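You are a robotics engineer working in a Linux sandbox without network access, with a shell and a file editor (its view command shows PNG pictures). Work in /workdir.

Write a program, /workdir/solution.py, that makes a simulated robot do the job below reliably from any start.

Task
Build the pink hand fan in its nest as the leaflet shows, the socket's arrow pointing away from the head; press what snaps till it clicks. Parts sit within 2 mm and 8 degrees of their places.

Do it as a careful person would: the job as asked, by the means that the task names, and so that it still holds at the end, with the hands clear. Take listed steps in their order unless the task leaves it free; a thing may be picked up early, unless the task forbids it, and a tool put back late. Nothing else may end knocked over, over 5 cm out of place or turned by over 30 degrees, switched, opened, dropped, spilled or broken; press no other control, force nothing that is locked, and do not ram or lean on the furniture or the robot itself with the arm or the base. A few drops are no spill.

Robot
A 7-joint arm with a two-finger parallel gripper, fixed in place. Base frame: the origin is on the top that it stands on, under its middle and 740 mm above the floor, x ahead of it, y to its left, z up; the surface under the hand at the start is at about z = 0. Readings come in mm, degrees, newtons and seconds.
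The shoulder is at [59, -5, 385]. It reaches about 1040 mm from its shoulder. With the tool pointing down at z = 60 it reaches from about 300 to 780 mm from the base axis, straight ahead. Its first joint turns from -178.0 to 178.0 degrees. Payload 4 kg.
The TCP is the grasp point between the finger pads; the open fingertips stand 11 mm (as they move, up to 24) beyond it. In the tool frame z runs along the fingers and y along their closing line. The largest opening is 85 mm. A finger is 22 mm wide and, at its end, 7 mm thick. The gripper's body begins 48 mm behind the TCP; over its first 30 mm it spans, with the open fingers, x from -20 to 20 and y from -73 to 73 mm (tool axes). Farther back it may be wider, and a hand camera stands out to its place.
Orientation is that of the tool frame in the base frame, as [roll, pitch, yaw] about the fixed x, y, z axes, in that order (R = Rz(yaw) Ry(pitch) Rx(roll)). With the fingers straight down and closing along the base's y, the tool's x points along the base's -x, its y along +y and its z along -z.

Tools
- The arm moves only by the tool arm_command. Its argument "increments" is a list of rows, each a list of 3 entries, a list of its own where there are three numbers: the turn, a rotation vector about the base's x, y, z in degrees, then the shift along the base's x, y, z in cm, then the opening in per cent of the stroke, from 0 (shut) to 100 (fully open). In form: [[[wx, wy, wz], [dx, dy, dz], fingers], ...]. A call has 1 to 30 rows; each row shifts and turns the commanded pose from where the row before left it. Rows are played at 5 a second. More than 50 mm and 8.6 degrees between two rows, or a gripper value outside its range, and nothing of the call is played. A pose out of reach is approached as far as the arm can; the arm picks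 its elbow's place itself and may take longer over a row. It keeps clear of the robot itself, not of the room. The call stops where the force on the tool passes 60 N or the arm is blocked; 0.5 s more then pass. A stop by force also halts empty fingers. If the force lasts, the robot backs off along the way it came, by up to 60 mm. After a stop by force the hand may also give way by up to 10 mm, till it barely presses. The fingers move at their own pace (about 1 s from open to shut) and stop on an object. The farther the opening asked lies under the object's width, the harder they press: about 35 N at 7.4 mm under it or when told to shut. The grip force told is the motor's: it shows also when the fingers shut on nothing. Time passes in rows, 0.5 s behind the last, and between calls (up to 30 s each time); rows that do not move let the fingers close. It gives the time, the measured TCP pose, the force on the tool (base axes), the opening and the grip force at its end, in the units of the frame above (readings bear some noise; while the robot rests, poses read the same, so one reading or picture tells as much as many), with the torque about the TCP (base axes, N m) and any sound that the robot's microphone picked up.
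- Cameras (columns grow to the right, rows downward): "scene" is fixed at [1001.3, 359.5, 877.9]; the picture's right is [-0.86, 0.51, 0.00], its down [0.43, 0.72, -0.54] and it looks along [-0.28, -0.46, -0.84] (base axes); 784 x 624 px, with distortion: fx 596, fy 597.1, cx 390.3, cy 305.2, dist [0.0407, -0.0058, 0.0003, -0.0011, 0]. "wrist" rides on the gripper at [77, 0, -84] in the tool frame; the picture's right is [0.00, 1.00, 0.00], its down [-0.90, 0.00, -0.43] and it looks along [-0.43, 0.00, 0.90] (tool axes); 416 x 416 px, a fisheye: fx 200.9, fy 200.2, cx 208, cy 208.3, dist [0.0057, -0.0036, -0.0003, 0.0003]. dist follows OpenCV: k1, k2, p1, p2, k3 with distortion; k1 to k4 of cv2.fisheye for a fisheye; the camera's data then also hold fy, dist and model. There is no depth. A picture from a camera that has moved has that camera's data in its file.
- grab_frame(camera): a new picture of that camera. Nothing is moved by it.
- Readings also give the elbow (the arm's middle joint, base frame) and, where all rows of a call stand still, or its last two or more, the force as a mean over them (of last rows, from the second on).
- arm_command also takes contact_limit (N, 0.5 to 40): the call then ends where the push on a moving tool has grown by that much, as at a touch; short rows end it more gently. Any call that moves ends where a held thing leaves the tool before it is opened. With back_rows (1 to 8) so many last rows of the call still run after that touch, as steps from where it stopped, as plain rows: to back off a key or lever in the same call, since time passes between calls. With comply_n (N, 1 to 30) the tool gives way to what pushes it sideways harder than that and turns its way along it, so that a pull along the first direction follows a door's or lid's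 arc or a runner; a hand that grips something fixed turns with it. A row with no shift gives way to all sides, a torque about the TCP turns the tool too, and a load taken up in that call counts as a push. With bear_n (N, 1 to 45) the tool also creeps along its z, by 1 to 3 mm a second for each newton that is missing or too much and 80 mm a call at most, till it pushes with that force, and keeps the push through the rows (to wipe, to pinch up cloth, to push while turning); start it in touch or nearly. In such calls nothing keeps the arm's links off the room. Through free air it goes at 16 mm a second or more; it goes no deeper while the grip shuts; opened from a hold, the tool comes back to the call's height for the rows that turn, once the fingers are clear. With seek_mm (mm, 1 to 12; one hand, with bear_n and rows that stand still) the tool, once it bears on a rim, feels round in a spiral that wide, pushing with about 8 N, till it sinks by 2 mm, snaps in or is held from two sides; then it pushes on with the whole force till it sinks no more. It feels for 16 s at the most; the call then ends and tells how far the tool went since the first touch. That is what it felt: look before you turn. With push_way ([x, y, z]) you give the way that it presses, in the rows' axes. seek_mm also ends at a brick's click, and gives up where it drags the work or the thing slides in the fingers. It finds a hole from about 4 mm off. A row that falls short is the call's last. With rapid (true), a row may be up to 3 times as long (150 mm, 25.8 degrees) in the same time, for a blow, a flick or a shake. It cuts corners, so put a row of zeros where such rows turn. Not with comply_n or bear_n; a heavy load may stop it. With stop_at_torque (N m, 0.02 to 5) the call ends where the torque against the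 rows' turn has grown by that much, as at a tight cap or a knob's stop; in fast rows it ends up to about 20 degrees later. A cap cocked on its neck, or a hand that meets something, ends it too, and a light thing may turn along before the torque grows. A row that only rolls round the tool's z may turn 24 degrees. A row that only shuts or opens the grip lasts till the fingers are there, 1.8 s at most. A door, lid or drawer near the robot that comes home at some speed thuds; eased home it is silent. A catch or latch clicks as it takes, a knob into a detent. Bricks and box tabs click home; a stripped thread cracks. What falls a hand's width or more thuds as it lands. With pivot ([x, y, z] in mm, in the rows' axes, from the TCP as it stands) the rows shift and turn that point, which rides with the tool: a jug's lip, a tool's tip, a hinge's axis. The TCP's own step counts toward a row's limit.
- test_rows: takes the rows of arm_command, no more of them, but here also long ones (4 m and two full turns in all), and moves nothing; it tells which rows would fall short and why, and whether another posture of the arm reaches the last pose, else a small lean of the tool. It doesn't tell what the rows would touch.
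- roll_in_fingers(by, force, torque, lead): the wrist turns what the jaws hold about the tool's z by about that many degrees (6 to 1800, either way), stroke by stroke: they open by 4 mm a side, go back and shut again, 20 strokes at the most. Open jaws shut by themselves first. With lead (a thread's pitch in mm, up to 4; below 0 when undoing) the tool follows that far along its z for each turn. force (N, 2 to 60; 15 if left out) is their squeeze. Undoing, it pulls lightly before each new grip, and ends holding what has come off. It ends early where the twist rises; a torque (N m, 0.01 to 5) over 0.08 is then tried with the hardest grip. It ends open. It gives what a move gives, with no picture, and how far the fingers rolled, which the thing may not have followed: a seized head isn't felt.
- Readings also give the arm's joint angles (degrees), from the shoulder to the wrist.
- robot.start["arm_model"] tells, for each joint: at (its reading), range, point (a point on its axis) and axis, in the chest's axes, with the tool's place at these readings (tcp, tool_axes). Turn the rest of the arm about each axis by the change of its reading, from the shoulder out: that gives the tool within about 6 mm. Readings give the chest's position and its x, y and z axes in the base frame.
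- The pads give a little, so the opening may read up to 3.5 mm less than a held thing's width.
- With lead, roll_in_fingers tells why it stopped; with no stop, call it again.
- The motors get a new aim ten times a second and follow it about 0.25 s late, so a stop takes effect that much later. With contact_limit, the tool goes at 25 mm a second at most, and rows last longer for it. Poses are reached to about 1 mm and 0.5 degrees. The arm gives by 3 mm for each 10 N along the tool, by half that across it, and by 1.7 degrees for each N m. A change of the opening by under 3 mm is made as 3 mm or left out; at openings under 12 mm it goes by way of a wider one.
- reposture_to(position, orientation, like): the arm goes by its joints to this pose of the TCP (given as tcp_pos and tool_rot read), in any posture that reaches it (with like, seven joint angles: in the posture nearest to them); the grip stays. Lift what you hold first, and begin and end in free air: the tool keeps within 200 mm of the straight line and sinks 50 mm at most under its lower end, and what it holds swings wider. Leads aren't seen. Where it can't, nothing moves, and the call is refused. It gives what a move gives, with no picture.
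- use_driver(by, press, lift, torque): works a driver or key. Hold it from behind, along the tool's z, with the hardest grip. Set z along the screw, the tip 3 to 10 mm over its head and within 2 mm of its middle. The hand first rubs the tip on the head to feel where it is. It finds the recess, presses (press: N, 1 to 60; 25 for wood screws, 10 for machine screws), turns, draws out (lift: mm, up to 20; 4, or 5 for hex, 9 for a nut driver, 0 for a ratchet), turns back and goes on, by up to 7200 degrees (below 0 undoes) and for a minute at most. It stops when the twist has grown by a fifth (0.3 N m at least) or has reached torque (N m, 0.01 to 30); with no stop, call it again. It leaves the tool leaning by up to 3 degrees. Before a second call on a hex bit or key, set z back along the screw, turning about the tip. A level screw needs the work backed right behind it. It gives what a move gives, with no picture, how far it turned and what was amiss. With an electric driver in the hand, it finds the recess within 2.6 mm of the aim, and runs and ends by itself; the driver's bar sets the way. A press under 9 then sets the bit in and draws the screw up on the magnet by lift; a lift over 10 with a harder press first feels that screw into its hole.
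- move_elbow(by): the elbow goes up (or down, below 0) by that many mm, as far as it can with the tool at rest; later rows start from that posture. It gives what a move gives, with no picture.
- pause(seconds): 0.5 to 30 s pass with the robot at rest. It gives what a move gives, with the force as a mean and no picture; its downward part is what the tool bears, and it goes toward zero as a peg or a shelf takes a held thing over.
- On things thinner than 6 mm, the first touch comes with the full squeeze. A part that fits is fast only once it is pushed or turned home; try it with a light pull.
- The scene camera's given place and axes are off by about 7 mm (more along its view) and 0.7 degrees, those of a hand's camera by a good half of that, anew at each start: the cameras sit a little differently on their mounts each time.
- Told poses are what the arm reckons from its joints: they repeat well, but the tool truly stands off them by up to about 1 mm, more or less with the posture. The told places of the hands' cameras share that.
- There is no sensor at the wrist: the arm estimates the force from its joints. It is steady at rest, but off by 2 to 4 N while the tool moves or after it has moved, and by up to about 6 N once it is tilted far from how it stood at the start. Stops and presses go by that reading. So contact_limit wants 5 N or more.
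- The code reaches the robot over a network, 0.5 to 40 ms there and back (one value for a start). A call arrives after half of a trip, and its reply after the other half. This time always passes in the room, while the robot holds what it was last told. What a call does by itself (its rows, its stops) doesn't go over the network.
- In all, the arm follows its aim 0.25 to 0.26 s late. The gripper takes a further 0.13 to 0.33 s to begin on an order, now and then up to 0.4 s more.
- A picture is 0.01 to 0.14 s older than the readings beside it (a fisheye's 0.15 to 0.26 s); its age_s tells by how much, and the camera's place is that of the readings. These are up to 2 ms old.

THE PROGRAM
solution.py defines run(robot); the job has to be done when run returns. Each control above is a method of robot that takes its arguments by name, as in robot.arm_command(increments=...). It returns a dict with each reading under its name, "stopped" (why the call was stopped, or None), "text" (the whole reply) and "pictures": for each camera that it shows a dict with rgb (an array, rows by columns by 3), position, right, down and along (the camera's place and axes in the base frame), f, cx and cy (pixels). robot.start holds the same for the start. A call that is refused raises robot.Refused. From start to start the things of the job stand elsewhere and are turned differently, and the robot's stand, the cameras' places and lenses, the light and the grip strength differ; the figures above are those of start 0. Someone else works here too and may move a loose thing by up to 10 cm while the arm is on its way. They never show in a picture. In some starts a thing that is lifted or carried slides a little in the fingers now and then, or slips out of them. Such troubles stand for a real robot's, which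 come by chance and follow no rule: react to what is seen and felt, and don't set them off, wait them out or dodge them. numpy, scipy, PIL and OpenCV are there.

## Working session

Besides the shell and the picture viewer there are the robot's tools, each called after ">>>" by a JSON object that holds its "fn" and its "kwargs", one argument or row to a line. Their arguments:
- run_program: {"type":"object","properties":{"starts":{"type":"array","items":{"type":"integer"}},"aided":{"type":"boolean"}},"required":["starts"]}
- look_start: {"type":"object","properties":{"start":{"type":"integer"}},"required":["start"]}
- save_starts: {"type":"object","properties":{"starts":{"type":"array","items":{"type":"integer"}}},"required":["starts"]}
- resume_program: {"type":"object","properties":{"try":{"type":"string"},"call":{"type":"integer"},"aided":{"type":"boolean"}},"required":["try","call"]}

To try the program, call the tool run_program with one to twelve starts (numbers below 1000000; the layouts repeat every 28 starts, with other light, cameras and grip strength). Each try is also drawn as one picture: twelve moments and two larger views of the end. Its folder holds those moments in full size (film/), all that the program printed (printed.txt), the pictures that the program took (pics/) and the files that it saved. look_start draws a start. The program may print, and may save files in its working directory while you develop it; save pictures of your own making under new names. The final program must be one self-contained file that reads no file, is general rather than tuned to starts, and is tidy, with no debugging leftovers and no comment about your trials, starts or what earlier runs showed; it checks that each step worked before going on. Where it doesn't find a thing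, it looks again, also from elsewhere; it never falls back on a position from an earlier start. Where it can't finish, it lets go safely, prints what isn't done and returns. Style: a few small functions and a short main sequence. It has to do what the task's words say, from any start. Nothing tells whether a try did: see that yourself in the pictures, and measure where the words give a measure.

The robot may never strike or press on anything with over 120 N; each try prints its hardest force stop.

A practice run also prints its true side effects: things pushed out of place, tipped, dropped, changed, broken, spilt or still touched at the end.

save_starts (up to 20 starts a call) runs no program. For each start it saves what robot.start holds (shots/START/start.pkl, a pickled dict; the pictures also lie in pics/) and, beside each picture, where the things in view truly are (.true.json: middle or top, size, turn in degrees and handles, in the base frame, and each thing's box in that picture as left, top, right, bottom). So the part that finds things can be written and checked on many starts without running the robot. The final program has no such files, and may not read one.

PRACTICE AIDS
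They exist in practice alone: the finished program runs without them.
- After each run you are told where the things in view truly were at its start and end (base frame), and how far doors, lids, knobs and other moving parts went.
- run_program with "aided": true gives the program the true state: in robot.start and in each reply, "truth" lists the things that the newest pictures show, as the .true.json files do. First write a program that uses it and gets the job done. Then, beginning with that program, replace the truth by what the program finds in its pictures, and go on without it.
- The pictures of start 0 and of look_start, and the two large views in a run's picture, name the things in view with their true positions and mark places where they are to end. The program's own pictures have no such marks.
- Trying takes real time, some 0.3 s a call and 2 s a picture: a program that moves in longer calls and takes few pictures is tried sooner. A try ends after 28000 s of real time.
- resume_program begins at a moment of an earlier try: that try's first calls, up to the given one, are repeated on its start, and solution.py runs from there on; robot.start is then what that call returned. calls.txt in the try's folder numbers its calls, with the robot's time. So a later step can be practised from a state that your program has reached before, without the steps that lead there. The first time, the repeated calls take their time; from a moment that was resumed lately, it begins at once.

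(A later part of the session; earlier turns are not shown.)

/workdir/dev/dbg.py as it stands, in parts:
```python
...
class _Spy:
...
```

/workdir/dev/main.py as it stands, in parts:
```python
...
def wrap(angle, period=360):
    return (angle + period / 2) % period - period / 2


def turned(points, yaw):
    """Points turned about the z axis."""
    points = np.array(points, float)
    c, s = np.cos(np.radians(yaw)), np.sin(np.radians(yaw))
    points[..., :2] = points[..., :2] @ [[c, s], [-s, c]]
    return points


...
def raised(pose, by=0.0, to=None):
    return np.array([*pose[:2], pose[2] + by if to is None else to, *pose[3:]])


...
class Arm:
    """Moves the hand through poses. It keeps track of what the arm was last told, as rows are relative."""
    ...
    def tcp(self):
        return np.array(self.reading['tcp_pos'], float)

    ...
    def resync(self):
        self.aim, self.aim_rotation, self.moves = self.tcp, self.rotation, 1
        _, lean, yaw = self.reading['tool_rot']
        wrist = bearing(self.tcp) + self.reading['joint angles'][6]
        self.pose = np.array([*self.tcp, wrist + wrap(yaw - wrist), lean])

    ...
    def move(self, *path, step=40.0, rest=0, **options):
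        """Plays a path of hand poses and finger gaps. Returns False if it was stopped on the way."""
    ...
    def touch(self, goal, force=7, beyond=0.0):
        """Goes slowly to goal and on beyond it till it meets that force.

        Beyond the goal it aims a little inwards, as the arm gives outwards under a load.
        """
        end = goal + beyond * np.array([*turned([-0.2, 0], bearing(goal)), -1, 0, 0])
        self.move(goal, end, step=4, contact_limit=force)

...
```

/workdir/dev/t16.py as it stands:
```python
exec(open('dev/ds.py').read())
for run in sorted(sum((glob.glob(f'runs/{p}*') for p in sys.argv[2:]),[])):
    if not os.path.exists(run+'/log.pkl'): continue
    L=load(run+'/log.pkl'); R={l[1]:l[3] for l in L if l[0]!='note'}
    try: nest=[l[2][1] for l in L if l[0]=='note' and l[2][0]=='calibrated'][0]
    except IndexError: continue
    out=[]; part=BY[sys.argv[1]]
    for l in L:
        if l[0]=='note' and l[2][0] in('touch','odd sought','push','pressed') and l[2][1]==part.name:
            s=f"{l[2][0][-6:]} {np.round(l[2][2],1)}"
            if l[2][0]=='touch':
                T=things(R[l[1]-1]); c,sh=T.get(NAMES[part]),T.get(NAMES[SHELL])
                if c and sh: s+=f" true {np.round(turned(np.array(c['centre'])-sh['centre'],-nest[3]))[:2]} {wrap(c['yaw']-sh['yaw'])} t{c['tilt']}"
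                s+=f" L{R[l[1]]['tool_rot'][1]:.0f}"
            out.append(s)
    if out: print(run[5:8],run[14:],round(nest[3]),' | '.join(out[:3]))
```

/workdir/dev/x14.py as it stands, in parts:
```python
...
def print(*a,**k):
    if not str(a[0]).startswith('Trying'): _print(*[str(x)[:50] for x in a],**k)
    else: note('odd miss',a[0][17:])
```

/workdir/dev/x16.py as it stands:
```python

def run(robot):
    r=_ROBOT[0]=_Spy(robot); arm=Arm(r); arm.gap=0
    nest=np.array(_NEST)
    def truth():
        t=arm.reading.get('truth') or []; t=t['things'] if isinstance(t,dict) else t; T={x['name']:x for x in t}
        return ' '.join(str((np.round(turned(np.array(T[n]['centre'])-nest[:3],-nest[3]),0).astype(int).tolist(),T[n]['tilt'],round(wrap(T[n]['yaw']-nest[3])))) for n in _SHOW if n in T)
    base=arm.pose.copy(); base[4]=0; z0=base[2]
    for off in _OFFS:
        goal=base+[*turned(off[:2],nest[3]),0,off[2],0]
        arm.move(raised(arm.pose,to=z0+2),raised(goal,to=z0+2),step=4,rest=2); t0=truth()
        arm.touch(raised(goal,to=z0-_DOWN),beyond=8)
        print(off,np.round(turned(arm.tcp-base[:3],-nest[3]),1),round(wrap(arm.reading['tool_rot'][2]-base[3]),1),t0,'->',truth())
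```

>>> {"fn": "resume_program", "kwargs": {
  "try": "065_start159",
  "call": 136,
  "aided": true
}}

```text
start 159: the program ran to its end; ended at 336 s after 32 calls; force stops 0; side effects: hf barrel is still touched; picture: runs/067_start159/film.png
truly, at the start (base frame, mm): ribbed handle shell middle [702.0, -218.0, 11.0], turned 89.0 degrees; charging socket block middle [699.0, -328.0, 14.0], turned 89.0 degrees; fan battery cell middle [547.0, 69.0, 9.0], turned 100.0 degrees; switch board middle [635.0, -171.0, 10.0], turned 89.0 degrees; head housing middle [720.0, 276.0, 31.0], turned 118.0 degrees; small motor middle [689.0, 366.0, 19.0], turned 118.0 degrees; front grille middle [612.0, 203.0, 8.0], turned 118.0 degrees; cell clip middle [633.0, -241.0, 11.0], turned 89.0 degrees; button cap middle [631.0, -311.0, 10.0], turned 89.0 degrees; loose impeller middle [638.0, 324.0, 12.0], turned 118.0 degrees; display cap middle [668.0, 236.0, 8.0], turned 118.0 degrees; front ring middle [567.0, 282.0, 9.0], turned 118.0 degrees; handle cover middle [568.0, -240.0, 13.0], turned 89.0 degrees; hand fan leaflet middle [367.0, -92.0, 133.0], turned 95.0 degrees; handle parts tray middle [636.0, -241.0, 7.0], turned 89.0 degrees
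truly, at the end (base frame, mm): ribbed handle shell middle [665.0, -13.0, 32.0], turned 90.0 degrees; charging socket block middle [664.0, -66.0, 37.0], turned 89.0 degrees; fan battery cell middle [665.0, -27.0, 36.0], turned 90.0 degrees; switch board middle [665.0, 21.0, 40.0], turned 90.0 degrees; head housing middle [664.0, 73.0, 43.0], turned 85.0 degrees; small motor middle [689.0, 366.0, 19.0], turned 118.0 degrees; front grille middle [612.0, 203.0, 8.0], turned 118.0 degrees; cell clip middle [665.0, -27.0, 40.0], turned 90.0 degrees; button cap middle [665.0, 21.0, 47.0], turned 90.0 degrees; loose impeller middle [638.0, 324.0, 12.0], turned 118.0 degrees; display cap middle [668.0, 236.0, 8.0], turned 118.0 degrees; front ring middle [567.0, 282.0, 9.0], turned 118.0 degrees; handle cover middle [568.0, -240.0, 13.0], turned 89.0 degrees; head parts tray middle [648.0, 274.0, 7.0], turned 118.0 degrees; handle parts tray middle [636.0, -241.0, 7.0], turned 89.0 degrees; hand fan leaflet middle [367.0, -92.0, 133.0], turned 95.0 degrees
(0, 0, -5) [  0.8   0.3 -28.8] -5.1 ([87, 0, 74], 0, -5) -> ([87, 0, 43], 1, -5)
(0, 0, -4) [  0.2  -0.8 -28.6] -4.1 ([86, 0, 73], 0, -4) -> ([87, -1, 43], 0, -4)
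(0, 0, -3) [ -0.4   0.5 -28.8] -2.8 ([86, 0, 73], 0, -3) -> ([86, 0, 43], 0, -3)
(0, 0, -2) [  0.4  -1.  -29.3] -1.9 ([86, 0, 73], 0, -2) -> ([87, -2, 42], 0, -2)
(0, 0, -6) [  0.1  -0.2 -28.7] -6.2 ([87, 1, 74], 0, -6) -> ([87, 0, 43], 0, -6)
(0, 0, -7) [ -0.1  -0.3 -28.6] -7.2 ([87, 1, 73], 0, -7) -> ([86, 0, 43], 0, -7)
(0, 0, -8) [ -0.3  -0.4 -28.8] -8.3 ([86, 1, 73], 1, -8) -> ([86, 0, 43], 0, -8)
(0, 0, -5) [  0.8  -0.1 -28.8] -4.7 ([87, 1, 73], 0, -5) -> ([87, 0, 43], 0, -5)
(0, 0.7, -5) [ -0.5   0.7 -28.7] -5.4 ([86, 2, 73], 0, -5) -> ([86, 1, 43], 0, -6)
(0, -0.7, -5) [  0.   -1.1 -28.7] -5.0 ([87, 0, 73], 0, -5) -> ([87, -1, 43], 0, -5)
(0.7, 0, -5) [  1.4   0.4 -28.7] -5.0 ([87, 1, 73], 0, -5) -> ([88, 0, 43], 0, -5)
(-0.7, 0, -5) [ -0.7  -1.1 -28.7] -5.0 ([85, 0, 73], 0, -5) -> ([86, -1, 43], 0, -5)
(0, 1.4, -5) [ -0.    1.2 -28.8] -5.0 ([86, 3, 73], 0, -5) -> ([86, 1, 43], 0, -5)
(0, -1.4, -5) [ -0.1  -1.6 -29. ] -5.0 ([87, -1, 73], 0, -5) -> ([86, -2, 43], 0, -5)
(1.4, 0, -5) [  1.7   0.5 -28.7] -5.0 ([88, 1, 74], 0, -5) -> ([88, 0, 43], 0, -5)
(-1.4, 0, -5) [ -0.7  -0.6 -28.8] -5.1 ([85, 0, 72], 0, -5) -> ([86, 0, 43], 1, -5)
```

```bash
cd /workdir && (cat dev/main.py dev/dbg.py dev/x16.py; echo "_NEST=[664,-12.87,0,89.92]; _DOWN=39; _SHOW=['head housing']; _OFFS=[(0,0,0),(0,0,-1),(0,0,1),(0,0,2),(0,0,3),(0,0.7,0),(0,-0.7,0),(0.7,0,0),(-0.7,0,0),(0,1.4,0),(0,-1.4,0),(1.4,0,0),(-1.4,0,0),(0,0,0),(0,0,0.5),(0,0,-0.5)]") > solution.py; cat runs/066_start159/printed.txt | head -20
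```

```text
(0, 0.7, 0) [ -0.3   2.6 -15.4] 0.0 ([87, 0, 75], 1, 5) -> ([86, 2, 57], 1, 5)
(0, 0.7, 1) [ -0.2   2.3 -15.8] 1.0 ([86, 0, 74], 1, 6) -> ([86, 2, 57], 1, 6)
(0, 0.7, -1) [ -0.    2.2 -15.4] -0.7 ([87, 1, 74], 0, 4) -> ([87, 2, 57], 0, 4)
(0, 0.7, 2) [ -0.3   2.  -15.2] 2.1 ([86, 0, 74], 1, 7) -> ([86, 2, 57], 1, 7)
(0, 0.7, -2) [ -0.7   2.2 -15.4] -1.9 ([87, 0, 75], 0, 3) -> ([86, 2, 57], 0, 3)
(0, 0.7, 3) [ -1.1   2.2 -15.1] 2.8 ([87, 0, 74], 0, 7) -> ([86, 1, 57], 0, 7)
(0, 0.7, -3) [  0.1   2.3 -16.3] -3.0 ([87, 1, 74], 0, 2) -> ([87, 3, 56], 0, 2)
(0, 0.7, 4) [ -0.9   1.9 -15.6] 4.2 ([86, 0, 74], 0, 9) -> ([86, 1, 57], 0, 9)
(0, 0.7, -4) [ -0.2   1.7 -15.6] -3.7 ([86, 0, 74], 1, 1) -> ([86, 2, 57], 0, 1)
(0, 0.7, 5) [ -0.9   2.4 -15.4] 4.8 ([87, -1, 74], 1, 18) -> ([86, 1, 57], 1, 18)
(0, 0.7, -5) [ -0.4   2.  -16. ] -5.1 ([87, 0, 74], 1, 8) -> ([86, 2, 56], 1, 8)
```

>>> {"fn": "resume_program", "kwargs": {
  "try": "065_start159",
  "call": 136,
  "aided": true
}}

```text
start 159: the program ran to its end; ended at 340 s after 32 calls; force stops 0; side effects: hf barrel is still touched; picture: runs/068_start159/film.png
truly, at the start (base frame, mm): ribbed handle shell middle [702.0, -218.0, 11.0], turned 89.0 degrees; charging socket block middle [699.0, -328.0, 14.0], turned 89.0 degrees; fan battery cell middle [547.0, 69.0, 9.0], turned 100.0 degrees; switch board middle [635.0, -171.0, 10.0], turned 89.0 degrees; head housing middle [720.0, 276.0, 31.0], turned 118.0 degrees; small motor middle [689.0, 366.0, 19.0], turned 118.0 degrees; front grille middle [612.0, 203.0, 8.0], turned 118.0 degrees; cell clip middle [633.0, -241.0, 11.0], turned 89.0 degrees; button cap middle [631.0, -311.0, 10.0], turned 89.0 degrees; loose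 impeller middle [638.0, 324.0, 12.0], turned 118.0 degrees; display cap middle [668.0, 236.0, 8.0], turned 118.0 degrees; front ring middle [567.0, 282.0, 9.0], turned 118.0 degrees; handle cover middle [568.0, -240.0, 13.0], turned 89.0 degrees; hand fan leaflet middle [367.0, -92.0, 133.0], turned 95.0 degrees; handle parts tray middle [636.0, -241.0, 7.0], turned 89.0 degrees
truly, at the end (base frame, mm): ribbed handle shell middle [665.0, -13.0, 32.0], turned 90.0 degrees; charging socket block middle [665.0, -66.0, 37.0], turned 89.0 degrees; fan battery cell middle [665.0, -27.0, 36.0], turned 90.0 degrees; switch board middle [666.0, 21.0, 40.0], turned 90.0 degrees; head housing middle [665.0, 73.0, 43.0], turned 94.0 degrees; small motor middle [689.0, 366.0, 19.0], turned 118.0 degrees; front grille middle [612.0, 203.0, 8.0], turned 118.0 degrees; cell clip middle [665.0, -27.0, 40.0], turned 90.0 degrees; button cap middle [666.0, 21.0, 47.0], turned 90.0 degrees; loose impeller middle [638.0, 324.0, 12.0], turned 118.0 degrees; display cap middle [668.0, 236.0, 8.0], turned 118.0 degrees; front ring middle [567.0, 282.0, 9.0], turned 118.0 degrees; handle cover middle [568.0, -240.0, 13.0], turned 89.0 degrees; head parts tray middle [648.0, 274.0, 7.0], turned 118.0 degrees; handle parts tray middle [636.0, -241.0, 7.0], turned 89.0 degrees; hand fan leaflet middle [367.0, -92.0, 133.0], turned 95.0 degrees
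(0, 0, 0) [ -0.3  -0.5 -36.5] 0.1 ([87, -1, 73], 0, 0) -> ([86, -1, 35], 0, 0)
(0, 0, -1) [  0.1  -0.5 -36.3] -0.9 ([87, 0, 74], 0, -1) -> ([87, -1, 35], 0, -1)
(0, 0, 1) [  0.1  -1.2 -28.6] 0.9 ([87, -1, 73], 0, 1) -> ([87, -2, 43], 0, 1)
(0, 0, 2) [  0.1  -0.1 -29. ] 1.8 ([87, 0, 73], 0, 2) -> ([87, -1, 43], 1, 2)
(0, 0, 3) [  0.1  -1.1 -29. ] 3.2 ([87, 0, 74], 1, 3) -> ([87, -2, 43], 0, 3)
(0, 0.7, 0) [  0.6   1.3 -28.6] 0.0 ([87, 1, 74], 0, 0) -> ([87, 1, 43], 0, 0)
(0, -0.7, 0) [  0.1  -0.7 -36.3] 0.0 ([86, -1, 73], 0, 0) -> ([86, -1, 35], 0, 0)
(0.7, 0, 0) [  0.9  -0.2 -36.3] 0.0 ([87, -1, 73], 0, 0) -> ([87, -1, 35], 0, 0)
(-0.7, 0, 0) [ -0.5  -0.8 -36.4] 0.0 ([86, -1, 73], 0, 0) -> ([86, -1, 35], 0, 0)
(0, 1.4, 0) [ -0.2   0.3 -28.8] -0.2 ([86, 1, 73], 0, 0) -> ([86, 0, 43], 1, 0)
(0, -1.4, 0) [  0.6  -1.6 -29.7] -0.2 ([87, -1, 74], 0, 5) -> ([87, -3, 43], 0, 5)
(1.4, 0, 0) [  1.3   0.1 -29.7] 0.2 ([88, -1, 75], 0, 5) -> ([88, -1, 43], 0, 5)
(-1.4, 0, 0) [ -1.1  -1.1 -29.7] -0.3 ([85, 0, 75], 1, 5) -> ([85, -2, 43], 0, 4)
(0, 0, 0) [ -0.2   0.1 -29.6] 0.2 ([86, 0, 75], 0, 5) -> ([86, -1, 43], 0, 5)
(0, 0, 0.5) [  0.3   0.1 -29.5] 0.7 ([87, 0, 75], 0, 5) -> ([87, -1, 43], 0, 5)
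(0, 0, -0.5) [ -0.5  -0.  -29.8] -0.7 ([86, -1, 74], 0, 4) -> ([86, -1, 43], 1, 4)
```

```bash
cd /workdir && cat > dev/x17.py <<'EOF'


def run(robot):
    r=_ROBOT[0]=_Spy(robot); arm=Arm(r); arm.gap=0
    nest=np.array(_NEST)
    def truth():
        t=arm.reading.get('truth') or []; t=t['things'] if isinstance(t,dict) else t; T={x['name']:x for x in t}
        return ' '.join(str((np.round(turned(np.array(T[n]['centre'])-nest[:3],-nest[3]),0).astype(int).tolist(),T[n]['tilt'],round(wrap(T[n]['yaw']-nest[3])))) for n in _SHOW if n in T)
    base=arm.pose.copy(); base[4]=0; z0=base[2]
    for off in _OFFS:
        goal=base+[*turned(off[:2],nest[3]),0,off[2],0]
        arm.move(raised(arm.pose,to=z0+2),raised(goal,to=z0+2),step=4,rest=2); t0=truth()
        arm.touch(raised(goal,to=z0-_DOWN),beyond=8)
        print(off,np.round(turned(arm.tcp-base[:3],-nest[3]),1),round(wrap(arm.reading['tool_rot'][2]-base[3]),1),t0,'->',truth())
        z1=arm.tcp[2]
        if z1<z0-33: continue
        for turn in (1,2,-1,-2,-3,-4,-5,-6,-7,-8,2,3,4,5,6,7,8):
            arm.move(raised(goal+[0,0,0,turn,0],to=arm.pose[2]),rest=1,bear_n=_BEAR,push_way=[0,0,-1]); arm.resync()
            print('   ',turn,np.round(turned(arm.tcp-base[:3],-nest[3]),1),round(wrap(arm.reading['tool_rot'][2]-base[3]),1),arm.reading['ft_force'],truth(),arm.reading['stopped'])
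            if arm.tcp[2]<z1-2.5: break
EOF
(cat dev/main.py dev/dbg.py dev/x17.py; echo "_NEST=[664,-12.87,0,89.92]; _DOWN=39; _BEAR=7; _SHOW=['head housing','ribbed handle shell']; _OFFS=[(0,0,2),(0,0,-3),(0,0.7,0),(0,0,6)]") > solution.py
```

```text
(no output)
```

>>> {"fn": "resume_program", "kwargs": {
  "try": "065_start159",
  "call": 136,
  "aided": true
}}

```text
start 159: the program ran to its end; ended at 294 s after 32 calls; force stops 0; side effects: hf barrel is still touched; picture: runs/069_start159/film.png
truly, at the start (base frame, mm): ribbed handle shell middle [702.0, -218.0, 11.0], turned 89.0 degrees; charging socket block middle [699.0, -328.0, 14.0], turned 89.0 degrees; fan battery cell middle [547.0, 69.0, 9.0], turned 100.0 degrees; switch board middle [635.0, -171.0, 10.0], turned 89.0 degrees; head housing middle [720.0, 276.0, 31.0], turned 118.0 degrees; small motor middle [689.0, 366.0, 19.0], turned 118.0 degrees; front grille middle [612.0, 203.0, 8.0], turned 118.0 degrees; cell clip middle [633.0, -241.0, 11.0], turned 89.0 degrees; button cap middle [631.0, -311.0, 10.0], turned 89.0 degrees; loose impeller middle [638.0, 324.0, 12.0], turned 118.0 degrees; display cap middle [668.0, 236.0, 8.0], turned 118.0 degrees; front ring middle [567.0, 282.0, 9.0], turned 118.0 degrees; handle cover middle [568.0, -240.0, 13.0], turned 89.0 degrees; hand fan leaflet middle [367.0, -92.0, 133.0], turned 95.0 degrees; handle parts tray middle [636.0, -241.0, 7.0], turned 89.0 degrees
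truly, at the end (base frame, mm): ribbed handle shell middle [665.0, -13.0, 32.0], turned 90.0 degrees; charging socket block middle [664.0, -66.0, 37.0], turned 90.0 degrees; fan battery cell middle [664.0, -26.0, 36.0], turned 90.0 degrees; switch board middle [664.0, 22.0, 40.0], turned 91.0 degrees; head housing middle [664.0, 74.0, 40.0], turned 90.0 degrees; small motor middle [689.0, 366.0, 19.0], turned 118.0 degrees; front grille middle [612.0, 203.0, 8.0], turned 118.0 degrees; cell clip middle [665.0, -26.0, 40.0], turned 90.0 degrees; button cap middle [664.0, 22.0, 47.0], turned 91.0 degrees; loose impeller middle [638.0, 324.0, 12.0], turned 118.0 degrees; display cap middle [668.0, 236.0, 8.0], turned 118.0 degrees; front ring middle [567.0, 282.0, 9.0], turned 118.0 degrees; handle cover middle [568.0, -240.0, 13.0], turned 89.0 degrees; head parts tray middle [648.0, 274.0, 7.0], turned 118.0 degrees; handle parts tray middle [636.0, -241.0, 7.0], turned 89.0 degrees; hand fan leaflet middle [367.0, -92.0, 133.0], turned 95.0 degrees
-0.5 -29. ] 4.0 [-0.6, 1.2, 6.5] ([86, -2, 42], 1, 4) ([0, -1, 32], 0, 0) None
    -1 [ -0.3  -1.  -28.9] 1.5 [1.2, 1.1, 6.0] ([86, -2, 43], 0, 1) ([0, -1, 32], 0, 0) None
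    -2 [ -0.1   0.5 -32.9] -0.2 [2.4, 1.1, 2.2] ([87, 0, 38], 1, 0) ([0, -1, 32], 0, 0) None
(0, 0, -3) [ -0.1   0.1 -28.7] -3.1 ([86, 2, 73], 1, -3) ([0, -1, 32], 0, 0) -> ([87, 0, 43], 0, -3) ([0, -1, 32], 0, 0)
    1 [  0.   -0.3 -29.2] -2.2 [-2.7, -0.6, 5.8] ([86, 0, 42], 1, -2) ([0, -1, 32], 0, 0) None
    2 [ -0.1   0.1 -28.9] -1.0 [-2.3, 0.1, 8.4] ([87, 0, 43], 0, -1) ([0, -1, 32], 0, 0) None
    -1 [ -0.7  -1.1 -28.9] -3.7 [-0.4, -0.6, 5.7] ([86, -2, 43], 1, -4) ([0, -1, 32], 0, 0) None
    -2 [  0.7  -0.5 -29. ] -5.2 [0.1, 0.0, 6.9] ([87, -1, 43], 1, -5) ([0, -1, 32], 0, 0) None
    -3 [  0.5   0.  -29. ] -5.9 [1.1, 0.4, 6.4] ([87, 0, 43], 1, -6) ([0, 0, 32], 0, 0) None
    -4 [  0.   -0.6 -29. ] -6.7 [1.1, 0.6, 7.5] ([87, 0, 43], 0, -7) ([0, 0, 32], 0, 0) None
    -5 [ -0.7   0.4 -28.9] -8.4 [0.9, 0.9, 6.0] ([86, 1, 43], 0, -9) ([0, 0, 32], 0, 0) None
    -6 [ -0.7  -0.  -28.9] -8.8 [-0.4, -0.5, 7.7] ([86, 1, 43], 0, -9) ([0, 0, 32], 0, 0) None
    -7 [  0.1   0.4 -29.1] -10.1 [1.3, 0.4, 6.7] ([87, 1, 43], 0, -10) ([0, 0, 32], 0, 0) None
    -8 [  0.2   0.  -29.1] -11.0 [1.1, 0.4, 8.9] ([87, 1, 43], 0, -11) ([0, 0, 32], 0, 0) None
    2 [  0.9   1.2 -28.9] -1.4 [1.1, 0.8, 6.3] ([88, 1, 43], 0, -2) ([0, -1, 32], 0, 0) None
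    3 [  0.6   0.7 -29. ] 0.3 [-0.4, 0.2, 7.5] ([87, 0, 43], 0, 0) ([0, -1, 32], 0, 0) None
    4 [ -0.3   0.6 -33.5] 0.8 [0.1, 0.8, 2.2] ([86, 0, 38], 0, 1) ([0, -1, 32], 0, 0) None
(0, 0.7, 0) [  0.5   0.3 -36.5] 0.3 ([86, -1, 74], 0, 0) ([0, -1, 32], 0, 0) -> ([87, -1, 35], 0, 0) ([0, -1, 32], 0, 0)
(0, 0, 6) [  0.4  -0.3 -29. ] 6.0 ([86, -2, 73], 0, 5) ([0, -1, 32], 0, 0) -> ([87, -3, 43], 1, 6) ([0, -1, 32], 0, 0)
    1 [ -1.   -1.2 -29. ] 6.8 [-3.3, -0.2, 5.9] ([86, -3, 43], 0, 7) ([0, -2, 32], 0, 0) None
    2 [ -0.9  -0.3 -28.8] 8.0 [-0.9, 0.0, 6.0] ([86, -3, 43], 0, 8) ([0, -2, 32], 0, 0) None
    -1 [  0.3  -0.7 -29. ] 5.2 [0.3, -0.8, 5.8] ([87, -3, 42], 1, 5) ([1, -1, 32], 0, 0) None
    -2 [  0.5  -0.8 -28.8] 4.3 [0.4, -1.0, 6.0] ([87, -3, 43], 0, 4) ([1, -1, 32], 0, 0) None
    -3 [  0.7  -0.5 -28.9] 3.0 [0.7, 0.7, 7.5] ([87, -2, 43], 0, 3) ([1, -1, 32], 0, 0) None
    -4 [  0.2   0.2 -29. ] 2.1 [0.7, 0.8, 6.7] ([87, -1, 43], 0, 2) ([0, -1, 32], 0, 0) None
    -5 [ -0.3   0.6 -31.9] 0.5 [4.1, 1.5, 0.7] ([87, 0, 40], 0, 0) ([0, -1, 32], 0, 0) None
```

```bash
cd /workdir && grep -n -i "ring\|HEARD\|STOP" runs/065_start167/log.txt | tail -42 | head -24; python3 dev/t16.py 'front ring' 06 05 | awk '/sought/' | cut -c1-200; echo; python3 dev/t16.py 'front grille' 06 05 | awk '/sought/' | cut -c1-200
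```

```text
201: 502 odd sought front ring [-7.67 -0.46 7.80]
202: 502 odd put back front ring
203: 504 carried front ring None 57.60
204: 512 odd nest front ring 23
205: 514 fit front ring 0.73 [492.5 -70.44 0.00 270.0]
206: 514 odd strays front ring [492.9 -70.16 0.00 270.0 57.01 57.01] [492.5 -70.44 0.00 270.0 59.00 59.00]
207: 518 grasp front ring [1.14 0.22 0.37] 58.80 [-0.40 0.30 0.40]
208: 520 carried front ring None 58.80
209: 526 fit front ring 0.53 [494.8 -64.92 0.00 270.0]
210: 528 fit front ring 0.49 [495.9 -66.34 0.00 270.0]
211: 531 grasp front ring [0.01 0.34 0.14] 59.10 [-0.70 -0.80 2.40]
212: 533 carried front ring None 59.10
213: 534 touch front ring [-0.39 -0.47 10.00]
214: 535 odd sought front ring [-3.29 -1.07 8.30]
215: 535 odd put back front ring
216: 537 carried front ring None 58.80
217: 545 odd nest front ring 23
218: 547 fit front ring 0.50 [495.3 -70.48 0.00 270.0]
219: 547 odd strays front ring [496.9 -71.34 0.00 270.0 58.00 60.01] [495.3 -70.48 0.00 270.0 59.00 59.00]
220: 551 grasp front ring [0.02 -0.09 -0.31] 58.80 [-0.70 1.10 1.00]
221: 553 carried front ring None 58.80
222: 559 fit front ring 0.70 [492.5 -67.53 0.00 270.0]
223: 561 fit front ring 0.74 [492.4 -67.16 0.00 270.0]
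224: 564 grasp front ring [0.14 -0.14 -0.56] 56.70 [-0.40 -0.20 0.90]
050 70 90 touch [ 0.6 -0.9  3.8] true [97. -1.] 0.0 t0 L-0 | sought [-3.6 -0.1  0.9] | ressed 0.2
050 74 90 touch [-0.7 -0.6  3.5] true [94. -1.] -9.0 t0 L0 | sought [4.5 0.7 1.4] | touch [ 0.1 -0.   0.8] true [95.  0.] -9.0 t0 L-0
054 141 90 touch [ 0.  -0.4  3.4] L0 | sought [-1.1 -0.3  0.5] | ressed -0.1
055 138 90 ressed 3.7 | touch [0.4 0.6 3.8] L0 | sought [5.2 0.2 1.8]
057 149 135 touch [-0.3  0.2  3.5] true [95. -0.] 81.0 t180 L0 | sought [-3.3 -1.2  2.6] | ressed 3.8
058 153 90 touch [ 0.  -0.2  3.7] true [97. -1.] -59.0 t180 L0 | sought [ 3.2 -2.5  2.3] | ressed 2.4
065 167 90 touch [-0.1 -0.3  3.4] L-0 | sought [1.4 3.3 3.7] | touch [ 3.1 -4.5 16.4] L-0

050 74 90 touch [ 0.1 -1.   2.9] true [95.  0.] -9.0 t0 L0 | sought [3.2 2.  0.7] | ressed 0.3
055 131 90 ressed 2.3 | touch [0.1 0.3 2.3] L0 | sought [ 1.6 -1.5  2.2]
055 134 90 ressed 1.9 | touch [-0.1  0.3  1.9] L-0 | sought [ 0.9 -0.5  1.7]
055 138 90 ressed 2.9 | touch [-0.   0.5  3. ] L0 | sought [ 1.7 -0.2  2.7]
058 151 90 touch [ 0.4 -1.   1.7] true [93. -1.] 158.0 t0 L0 | sought [4.7 0.6 0.1] | touch [-0.4 -1.8  3.6] true [94.  0.] 124.0 t0 L0
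060 131 90 touch [ 1.  -0.5  2.7] true [99.  0.] -166.0 t1 L0 | sought [-1.2  2.8  0.4] | ressed 0.1
060 133 90 touch [ 0.5 -1.4  3. ] true [96. -1.] 117.0 t0 L-0 | sought [-1.5  0.  -0.2] | ressed 0.1
```

```bash
cd /workdir && sed -n 76,125p runs/065_start167/log.txt; (cat dev/main.py dev/dbg.py dev/x16.py; echo "_NEST=[615,-113.4,0,90.05]; _DOWN=16; _SHOW=['head housing','front ring']; _OFFS=[(0,0,0),(0.8,0,0),(-0.8,0,0),(0,0.8,0),(0,-0.8,0),(1.6,0,0),(-1.6,0,0),(0,1.6,0),(0,-1.6,0),(0,0,0)]") > solution.py
```

```text
 186 carried impeller None 13.50
 187 touch impeller [0.09 -0.27 1.50]
 188 HEARD : snap
 188 push impeller [-0.11 0.13 0.00] True
 196 fit front grille 0.86 [595.8 142.3 4.00 113.2]
 199 grasp front grille [-0.15 0.08 0.25] 23.70 [-0.20 -0.30 3.40]
 201 carried front grille None 23.70
 202 touch front grille [-0.06 -0.47 0.00]
 207 pressed front grille 0.23
 210 check front grille [0.15 -0.99 0.00 0.00] 0.99
 216 fit display cap 0.90 [654.7 169.5 4.00 113.2]
 219 grasp display cap [-0.26 -0.20 -0.16] 23.10 [0.70 0.20 1.30]
 221 carried display cap None 23.10
 222 touch display cap [0.20 -0.18 1.40]
 227 HEARD : snap
 227 pressed display cap -0.02
 234 fit front ring 0.86 [558.0 224.1 4.00 113.2]
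 237 grasp front ring [0.39 -0.22 0.04] 56.40 [1.30 0.90 3.10]
 238 STOP stopped in row 6: the held thing left the tool; the commanded pose is now the measured one
 238 carried front ring stopped in row 6: the held thing left the tool; the commanded pose is now the measured one 43.20
 242 odd nest front ring 41
 244 fit front ring 0.87 [564.6 230.6 4.00 113.2]
 247 grasp front ring [-0.16 0.28 -0.26] 56.70 [0.00 -0.20 1.50]
 249 carried front ring None 56.40
 250 touch front ring [-0.15 -0.27 3.40]
 251 odd sought front ring [1.35 3.33 3.70]
 251 odd put back front ring
 253 carried front ring None 56.40
 260 odd nest front ring 47
 262 fit front ring 0.86 [563.1 230.4 4.00 113.2]
 262 odd strays front ring [563.1 230.4 4.00 113.2 59.09 60.01] [563.1 230.4 4.00 113.2 59.00 59.00]
 264 free place [70.10 121.9 0.00] 73.91 59.84
 267 grasp front ring [-0.14 0.76 -0.73] 59.70 [0.30 0.80 1.70]
 269 carried front ring None 59.70
 274 fit front ring 0.78 [493.5 -42.17 0.00 270.0]
 277 grasp front ring [0.83 -0.33 -0.36] 56.40 [-0.50 -0.80 1.20]
 279 carried front ring None 56.40
 280 touch front ring [3.13 -4.47 16.40]
 281 odd sought front ring [2.23 -5.47 10.90]
 281 odd put back front ring
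 283 carried front ring None 56.40
 291 odd nest front ring 20
 293 fit front ring 0.73 [494.7 -43.76 0.00 270.0]
 293 odd strays front ring [495.0 -43.67 0.00 270.0 57.01 57.01] [494.7 -43.76 0.00 270.0 59.00 59.00]
 297 grasp front ring [-0.16 -0.08 0.47] 59.70 [0.20 1.00 0.30]
 299 carried front ring None 59.70
 305 fit front ring 0.25 [494.1 -66.80 0.00 270.0]
 305 odd strays front ring [494.0 -67.43 0.00 270.0 60.01 60.01]
 307 fit front ring 0.47 [493.6 -68.50 0.00 270.0]
 307 odd strays front ring [494.5 -68.93 0.00 270.0 57.01 59.00]
```

>>> {"fn": "resume_program", "kwargs": {
  "try": "065_start167",
  "call": 249,
  "aided": true
}}

```text
start 167: the program ran to its end; ended at 480 s after 20 calls; force stops 0; side effects: hf ring is still touched; picture: runs/070_start167/film.png
truly, at the start (base frame, mm): ribbed handle shell middle [615.0, -319.0, 11.0], turned 88.0 degrees; charging socket block middle [612.0, -429.0, 14.0], turned 88.0 degrees; fan battery cell middle [512.0, -143.0, 12.0], turned 90.0 degrees; switch board middle [549.0, -272.0, 10.0], turned 88.0 degrees; head housing middle [711.0, 205.0, 31.0], turned 113.0 degrees; small motor middle [688.0, 298.0, 19.0], turned 113.0 degrees; front grille middle [596.0, 143.0, 8.0], turned 113.0 degrees; cell clip middle [546.0, -342.0, 11.0], turned 88.0 degrees; button cap middle [544.0, -412.0, 10.0], turned 88.0 degrees; loose impeller middle [633.0, 261.0, 12.0], turned 113.0 degrees; display cap middle [655.0, 170.0, 8.0], turned 113.0 degrees; front ring middle [558.0, 225.0, 9.0], turned 113.0 degrees; handle cover middle [482.0, -340.0, 13.0], turned 88.0 degrees; handle parts tray middle [549.0, -342.0, 7.0], turned 88.0 degrees; hand fan leaflet middle [315.0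, -32.0, 133.0], turned 90.0 degrees
truly, at the end (base frame, mm): ribbed handle shell middle [615.0, -113.0, 32.0], turned 90.0 degrees; charging socket block middle [615.0, -167.0, 37.0], turned 91.0 degrees; fan battery cell middle [615.0, -127.0, 36.0], turned 90.0 degrees; switch board middle [615.0, -79.0, 40.0], turned 90.0 degrees; head housing middle [616.0, -27.0, 35.0], turned 90.0 degrees; front grille middle [617.0, -17.0, 62.0], turned 90.0 degrees; cell clip middle [615.0, -127.0, 40.0], turned 90.0 degrees; button cap middle [615.0, -79.0, 47.0], turned 90.0 degrees; loose impeller middle [616.0, -17.0, 49.0], turned 92.0 degrees; display cap middle [617.0, -17.0, 65.0], turned 90.0 degrees; front ring middle [616.0, -17.0, 65.0], turned 90.0 degrees; handle cover middle [482.0, -340.0, 13.0], turned 88.0 degrees; head parts tray middle [638.0, 209.0, 7.0], turned 113.0 degrees; hand fan leaflet middle [315.0, -32.0, 133.0], turned 90.0 degrees; handle parts tray middle [549.0, -342.0, 7.0], turned 88.0 degrees; boxed wrist strap middle [284.0, 246.0, 14.0], turned 90.0 degrees
(0, 0, 0) [ -0.   -0.5 -13.5] 0.0 ([87, 0, 35], 0, -1) ([96, 0, 80], 0, 0) -> ([87, 0, 35], 0, -1) ([96, -1, 65], 0, 0)
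(0.8, 0, 0) [  0.7  -0.3 -13.3] 0.1 ([87, 0, 35], 0, -1) ([96, -1, 80], 0, 0) -> ([87, 0, 35], 0, -1) ([96, -1, 65], 1, 0)
(-0.8, 0, 0) [ -0.2  -0.8 -11.6] 0.1 ([87, 0, 35], 0, -1) ([96, 0, 79], 0, 0) -> ([86, -1, 35], 0, -1) ([96, -1, 66], 1, 0)
(0, 0.8, 0) [ -0.4  -0.2 -13.2] 0.1 ([86, 0, 35], 0, -1) ([95, 0, 80], 1, 0) -> ([86, 0, 35], 0, -1) ([95, -1, 65], 1, 0)
(0, -0.8, 0) [  0.1  -0.6 -13.1] 0.1 ([86, 0, 35], 0, -1) ([96, -1, 80], 0, 0) -> ([87, 0, 35], 0, -1) ([96, -1, 65], 1, 0)
(1.6, 0, 0) [  1.   -0.7 -10.9] 0.0 ([87, 0, 35], 0, -1) ([98, -1, 80], 0, 0) -> ([87, 0, 35], 0, -1) ([97, -1, 67], 1, 0)
(-1.6, 0, 0) [ -0.9  -0.8 -10.6] 0.1 ([87, 0, 35], 0, -1) ([95, -1, 80], 0, 0) -> ([87, 0, 35], 0, -1) ([95, -1, 67], 0, 0)
(0, 1.6, 0) [  0.    0.5 -13.3] 0.1 ([87, 0, 35], 0, -1) ([95, 0, 80], 0, 0) -> ([86, 0, 35], 0, 0) ([96, 0, 65], 0, 0)
(0, -1.6, 0) [ -0.1  -1.5 -10.1] -0.3 ([86, 0, 35], 0, 0) ([95, -1, 79], 0, 0) -> ([86, 0, 35], 0, 0) ([96, -2, 67], 0, 0)
(0, 0, 0) [ -0.1  -0.4 -13.2] 0.2 ([86, 0, 35], 0, 0) ([96, 0, 79], 0, 0) -> ([86, -1, 35], 0, 0) ([96, -1, 65], 0, 0)
```

```bash
cd /workdir && cat dev/t16.py; for p in 'handle shell' 'socket block' 'battery cell' 'cell clip' 'switch board' 'button cap' motor impeller 'display cap' 'handle cover'; do echo "== $p $(python3 dev/t16.py "$p" 06 05 | wc -l)"; python3 dev/t16.py "$p" 06 05 | awk '/sought/' | cut -c1-190; done
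```

```text
exec(open('dev/ds.py').read())
for run in sorted(sum((glob.glob(f'runs/{p}*') for p in sys.argv[2:]),[])):
    if not os.path.exists(run+'/log.pkl'): continue
    L=load(run+'/log.pkl'); R={l[1]:l[3] for l in L if l[0]!='note'}
    try: nest=[l[2][1] for l in L if l[0]=='note' and l[2][0]=='calibrated'][0]
    except IndexError: continue
    out=[]; part=BY[sys.argv[1]]
    for l in L:
        if l[0]=='note' and l[2][0] in('touch','odd sought','push','pressed') and l[2][1]==part.name:
            s=f"{l[2][0][-6:]} {np.round(l[2][2],1)}"
            if l[2][0]=='touch':
                T=things(R[l[1]-1]); c,sh=T.get(NAMES[part]),T.get(NAMES[SHELL])
                if c and sh: s+=f" true {np.round(turned(np.array(c['centre'])-sh['centre'],-nest[3]))[:2]} {wrap(c['yaw']-sh['yaw'])} t{c['tilt']}"
                s+=f" L{R[l[1]]['tool_rot'][1]:.0f}"
            out.append(s)
    if out: print(run[5:8],run[14:],round(nest[3]),' | '.join(out[:3]))
== handle shell 87
050 79 90 touch [ 0.6 -0.1  2.7] true [0. 0.] 0.0 t0 L0 | sought [0.5 0.4 2.9] | ressed 0.6
051 117 90 touch [ 0.1 -0.3  2. ] true [0. 0.] 0.0 t0 L-0 | sought [ 0.7  0.2 -0.4] | ressed 0.2
051 80 90 touch [-0.3 -0.4  7.2] true [0. 0.] 0.0 t0 L0 | sought [-1.2 -3.2  2.4] | ressed 3.1
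053 132 90 touch [0.2 0.2 1.7] L0 | sought [ 0.1  0.6 -0.2] | ressed 0.0
054 144 180 touch [0.2 0.4 3.8] L0 | sought [ 1.1 -0.1  3.8] | touch [-0.   0.2 -0.1] L-0
057 155 90 touch [ 0.3 -0.   2.5] true [0. 0.] 0.0 t0 L2 | sought [ 1.2  0.9 -0.2] | ressed 0.5
058 144 180 touch [0.  0.2 4.8] true [0. 0.] 0.0 t0 L0 | sought [ 0.3 -0.1  4.6] | touch [0.1 0.3 0. ] true [0. 0.] 0.0 t0 L0
== socket block 80
057 144 180 touch [-0.4 -0.1  1.8] true [-54.   0.] 0.0 t0 L-0 | sought [ 2.3 -0.2  1.8] | ressed 0.1
058 147 90 touch [ 0.3 -0.4  1.9] true [-54.   1.] 0.0 t0 L-0 | sought [1.1 1.4 1.6] | ressed -0.0
065 161 90 touch [-0.3  0.9  6. ] L0 | sought [ 1.2  3.1 -0.4] | ressed 0.2
== battery cell 79
053 126 90 touch [-0.3  0.1 10.2] L0 | sought [ 0.1 -1.7 -1.6] | ressed -0.0
059 151 90 touch [-1.2 -2.   2.7] true [-16.  -1.] -180.0 t34 L0 | sought [ 0.6  1.  -0.8] | ressed 0.3
== cell clip 79
050 72 90 touch [ 0.1 -1.7  5. ] true [-14.  -1.] 0.0 t0 L-0 | sought [1.4 1.2 0.6]
051 87 90 touch [-0.2 -0.5  4.5] true [-15.  -2.] 0.0 t1 L0 | sought [0.5 0.7 0.4]
== switch board 79
054 144 180 touch [-0.6 -0.1  3.8] L0 | sought [ 0.3 -0.1 -0.3] | ressed -0.2
060 131 90 touch [ 0.4 -0.5  4. ] true [35.  0.] -180.0 t1 L-0 | sought [-0.2 -1.3  0. ] | ressed -0.3
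== button cap 77
== motor 75
060 135 90 touch [-0.1 -0.5  5. ] true [93.  0.] -147.0 t1 L0 | sought [ 1.6  2.1 -5.1] | ressed -0.1
== impeller 74
058 154 90 touch [ 0.9 -0.6 15.7] true [98.  2.] -15.0 t0 L-0 | sought [ 0.8 -1.3  1.1] | push [ 0.4 -0.7  0.1]
== display cap 74
== handle cover 69
050 72 90 touch [-0.3 -1.3  6.6] true [-1. -1.] 0.0 t0 L-0 | sought [0.7 1.  0.1]
050 75 90 touch [-0.9 -0.8  5.9] true [-1. -1.] 0.0 t0 L-1 | sought [1.8 0.8 0.1]
050 76 90 touch [-0.1  0.7  3.5] true [-1.  1.] -1.0 t0 L-0 | sought [2.1 0.2 1.4] | push [ 2.   0.  -2.1]
050 77 90 touch [ 0.5 -0.4  8.4] true [1. 0.] 0.0 t0 L0 | sought [-0.1 -0.3  0.3]
050 78 90 touch [-0.2 -0.1  7.3] true [-1.  0.] 0.0 t0 L-0 | sought [-0.1  1.6  3.8] | touch [ 0.  -0.7  7.1] true [-1. -1.] 0.0 t0 L-0
050 79 90 touch [-0.  -0.6  6.3] true [ 0. -1.] 0.0 t0 L-0 | sought [1.6 0.5 0.8] | push [ 1.4  0.6 -0.5]
051 117 90 touch [-0.6 -0.6  6.8] true [-1.  0.] 0.0 t0 L-0 | sought [0.7 0.4 0. ]
051 81 91 touch [ 0.6 -0.5  8.1] true [-0. -1.] 0.0 t0 L0 | sought [0.7 0.2 1.6] | push [1.1 0.2 0.3]
051 83 90 touch [-0.9 -0.7  5.4] true [-1.  0.] 0.0 t0 L-0 | sought [1.1 0.6 0.9] | push [ 2.   0.6 -0.4]
051 86 90 touch [-0.2 -0.7  4.9] true [ 0. -1.] 0.0 t0 L-0 | sought [ 0.7  1.  -0.1]
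051 87 90 touch [-0.4 -1.   6.3] true [-1. -1.] 0.0 t0 L-1 | sought [ 0.  -2.2  4.2] | touch [-0.5 -0.6  6.4] true [-1. -0.] 0.0 t0 L-1
053 125 90 touch [-0.3 -1.1  7.5] L0 | sought [-0.   0.8  0.6]
053 132 90 touch [-0.1 -0.8  8.4] L0 | sought [0.2 1.5 1.5] | push [0.4 1.3 0.1]
053 134 90 touch [ 0.1 -1.1  6.7] L-0 | sought [ 1.1 -0.8  0.5]
054 133 90 touch [-0.1 -1.1  8.1] L0 | sought [-0.5  0.8  1.3] | push [-0.2  0.5  0.3]
054 135 90 touch [ 0.1 -0.6  7.8] L0 | sought [0.3 0.6 2.3] | push [0.5 0.1 2.3]
054 138 90 touch [-0.1  0.1  4.6] L0 | sought [0.6 0.9 3.3]
054 140 90 touch [-1.  -0.7  8.2] L-0 | sought [-0.9  0.8  0.1]
054 144 180 touch [-0.5 -0.1  7.1] L4 | sought [ 1.1 -0.7  1.5] | push [ 1.5 -0.4  0. ]
057 157 90 touch [-0.5 -1.   6.7] true [-0.  1.] 0.0 t0 L-0 | sought [0.7 1.1 0.9]
058 144 180 touch [-0.5 -0.2  6.4] true [0. 0.] 0.0 t0 L4 | sought [0.8 0.5 0.4]
058 150 90 touch [ 0.2 -0.5  7. ] true [0. 0.] 0.0 t0 L0 | sought [1.3 2.1 1.9] | push [1.  1.2 0.2]
058 157 90 touch [-0.3 -0.1 11.6] true [0. 0.] 0.0 t1 L0 | sought [-0.6  1.2  7.1] | touch [-0.4 -0.9  9.7] true [0. 0.] 0.0 t1 L-0
059 147 90 touch [-0.1 -0.1  5. ] true [0. 1.] 0.0 t0 L-0 | sought [1.3 0.8 0. ]
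059 151 90 touch [-0.7 -0.4  6.5] true [2. 1.] 0.0 t0 L-0 | sought [-1.7 -1.8  1.6] | push [-1.2 -0.5 -2.5]
060 130 90 touch [-0.3 -0.3  8.5] true [-0.  1.] 0.0 t0 L-0 | sought [0.5 0.7 0.6]
060 133 90 touch [ 0.2 -1.   6.6] true [1. 0.] 0.0 t0 L-0 | sought [1.3 0.4 4.8] | touch [ 0.4 -1.1  4.2] true [-0.  1.] 0.0 t0 L0
065 158 90 touch [-0.1 -1.1  7.3] L0 | sought [ 0.4  0.1 -0.1]
065 159 90 touch [ 0.1 -0.3  7.7] L-0 | sought [-0.5  0.8  0.6]
065 160 90 touch [-0.6 -1.5  7.7] L0 | sought [-0.8 -1.8  4.5] | sought [ 1.2  0.4 -0.2]
065 161 90 touch [-0.4 -1.2  6.9] L-0 | sought [0.7 1.2 0. ]
065 162 90 touch [-0.3 -0.2  8. ] L0 | sought [-0.3 -0.4  1.3] | push [ 0.3 -1.2 -0.1]
065 163 90 touch [-1.  -1.3  6. ] L-1 | sought [-0.  -0.3  4.5] | sought [ 1.8 -0.4  1.1]
065 164 90 touch [-0.1  0.4  7.6] L-0 | sought [ 0.6 -0.7  0.3]
065 169 90 touch [ 0.3 -0.6  8.2] L0 | sought [0.5 0.8 1.2] | push [ 0.2 -0.   0.2]
```

```bash
cd /workdir && for p in 'front ring' 'front grille' 'display cap'; do echo "== $p"; python3 dev/t16.py "$p" 06 05 04 | grep -v '^055' | sed -E 's/.*^//; s/^([0-9]+ [0-9]+) [0-9]+ touch \[ *[-0-9.]+ +[-0-9.]+ +([-0-9.]+) *\].*/\2/' | sort -n | tr '\n' ' ' | cut -c1-900; echo; done
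```

```text
== front ring
-4.3 -3.8 -3.4 0.3 0.4 0.4 0.5 0.5 0.5 0.5 0.5 0.5 0.5 0.6 0.6 0.6 0.6 0.6 0.6 0.6 0.6 0.6 0.6 0.6 0.6 0.6 0.6 0.6 0.6 0.6 0.6 0.6 0.6 0.6 0.6 0.6 0.6 0.6 0.6 0.6 0.6 0.6 0.7 0.7 0.7 0.7 0.7 0.7 0.7 0.7 0.7 0.7 0.7 0.7 0.7 0.7 0.7 0.7 0.7 0.7 0.7 0.7 0.7 0.8 0.8 0.8 0.8 0.8 0.8 0.8 0.8 0.8 0.8 0.8 0.8 0.8 0.9 0.9 0.9 0.9 0.9 0.9 0.9 0.9 0.9 0.9 1. 1.1 1.1 2.3 2.4 2.6 2.7 2.7 2.7 2.8 2.8 3. 3.3 3.4 3.4 3.5 3.5 3.6 3.7 3.8 049 21 90 ressed -6.6 | touch [ 0.8 -0.2  1.8] true [98.  1.] 173.0 t0 L0 | ressed -0.1 

== front grille
-0.4 -0.4 -0.4 -0.4 -0.3 -0.2 -0.2 -0.2 -0.2 -0.2 -0.2 -0.2 -0.1 -0.1 -0.1 -0.1 -0.1 -0.1 -0.1 -0.1 -0.1 -0.1 -0.1 -0.1 -0.1 -0.1 -0.1 -0.1 -0.1 -0.1 -0.1 -0.1 -0.1 -0.1 -0.1 -0. 0. 0. 0. 0. 0. 0. 0. 0. 0. 0. 0. 0. 0. 0. 0. 0. 0. 0. 0. 0. 0. 0.1 0.1 0.1 0.1 0.1 0.1 0.1 0.1 0.1 0.1 0.1 0.1 0.1 0.1 0.1 0.1 0.1 0.1 0.1 0.1 0.1 0.1 0.1 0.2 0.2 0.2 0.2 0.2 0.2 0.2 0.2 0.2 0.2 0.2 0.2 0.2 0.2 0.2 0.2 0.3 0.3 0.3 0.3 0.3 0.4 0.5 1.7 2.7 2.8 2.9 2.9 3. 049 16 90 ressed -17.8 | touch [-0.8 -1.   3.1] true [94.  0.] -178.0 t0 L-0 | sought [-1.2 -1.3  0.3] 054 138 90 ressed -17.8 | touch [-0.6 -0.9  0.1] L0 | ressed 0.5 054 142 90 ressed 3.2 

== display cap
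0.2 0.6 0.6 0.6 0.7 0.7 0.7 0.8 0.8 0.8 0.8 0.8 0.8 0.8 0.8 0.8 0.9 0.9 0.9 0.9 0.9 0.9 0.9 0.9 0.9 0.9 0.9 0.9 1. 1. 1. 1. 1. 1. 1. 1. 1. 1. 1. 1. 1. 1.1 1.1 1.1 1.1 1.1 1.1 1.1 1.1 1.1 1.1 1.1 1.1 1.1 1.1 1.1 1.1 1.1 1.2 1.2 1.2 1.2 1.2 1.2 1.2 1.2 1.2 1.2 1.2 1.2 1.3 1.3 1.3 1.3 1.3 1.3 1.3 1.4 1.4 1.4 1.4 1.4 1.4 1.4 1.5 1.5 1.5 1.5 1.5 1.5 1.6 1.7 1.7 1.8 1.8 1.8 1.9 1.9 044 11 90 ressed -3.3 | touch [ 0.6 -1.5  1.6] true [96. -1.] 8.0 t2 L0 | ressed 0.1 049 21 90 ressed -3.5 | touch [-0.1 -0.3  1.2] true [97.  1.] 139.0 t1 L0 | ressed -0.5 049 9 135 ressed -3.2 
```

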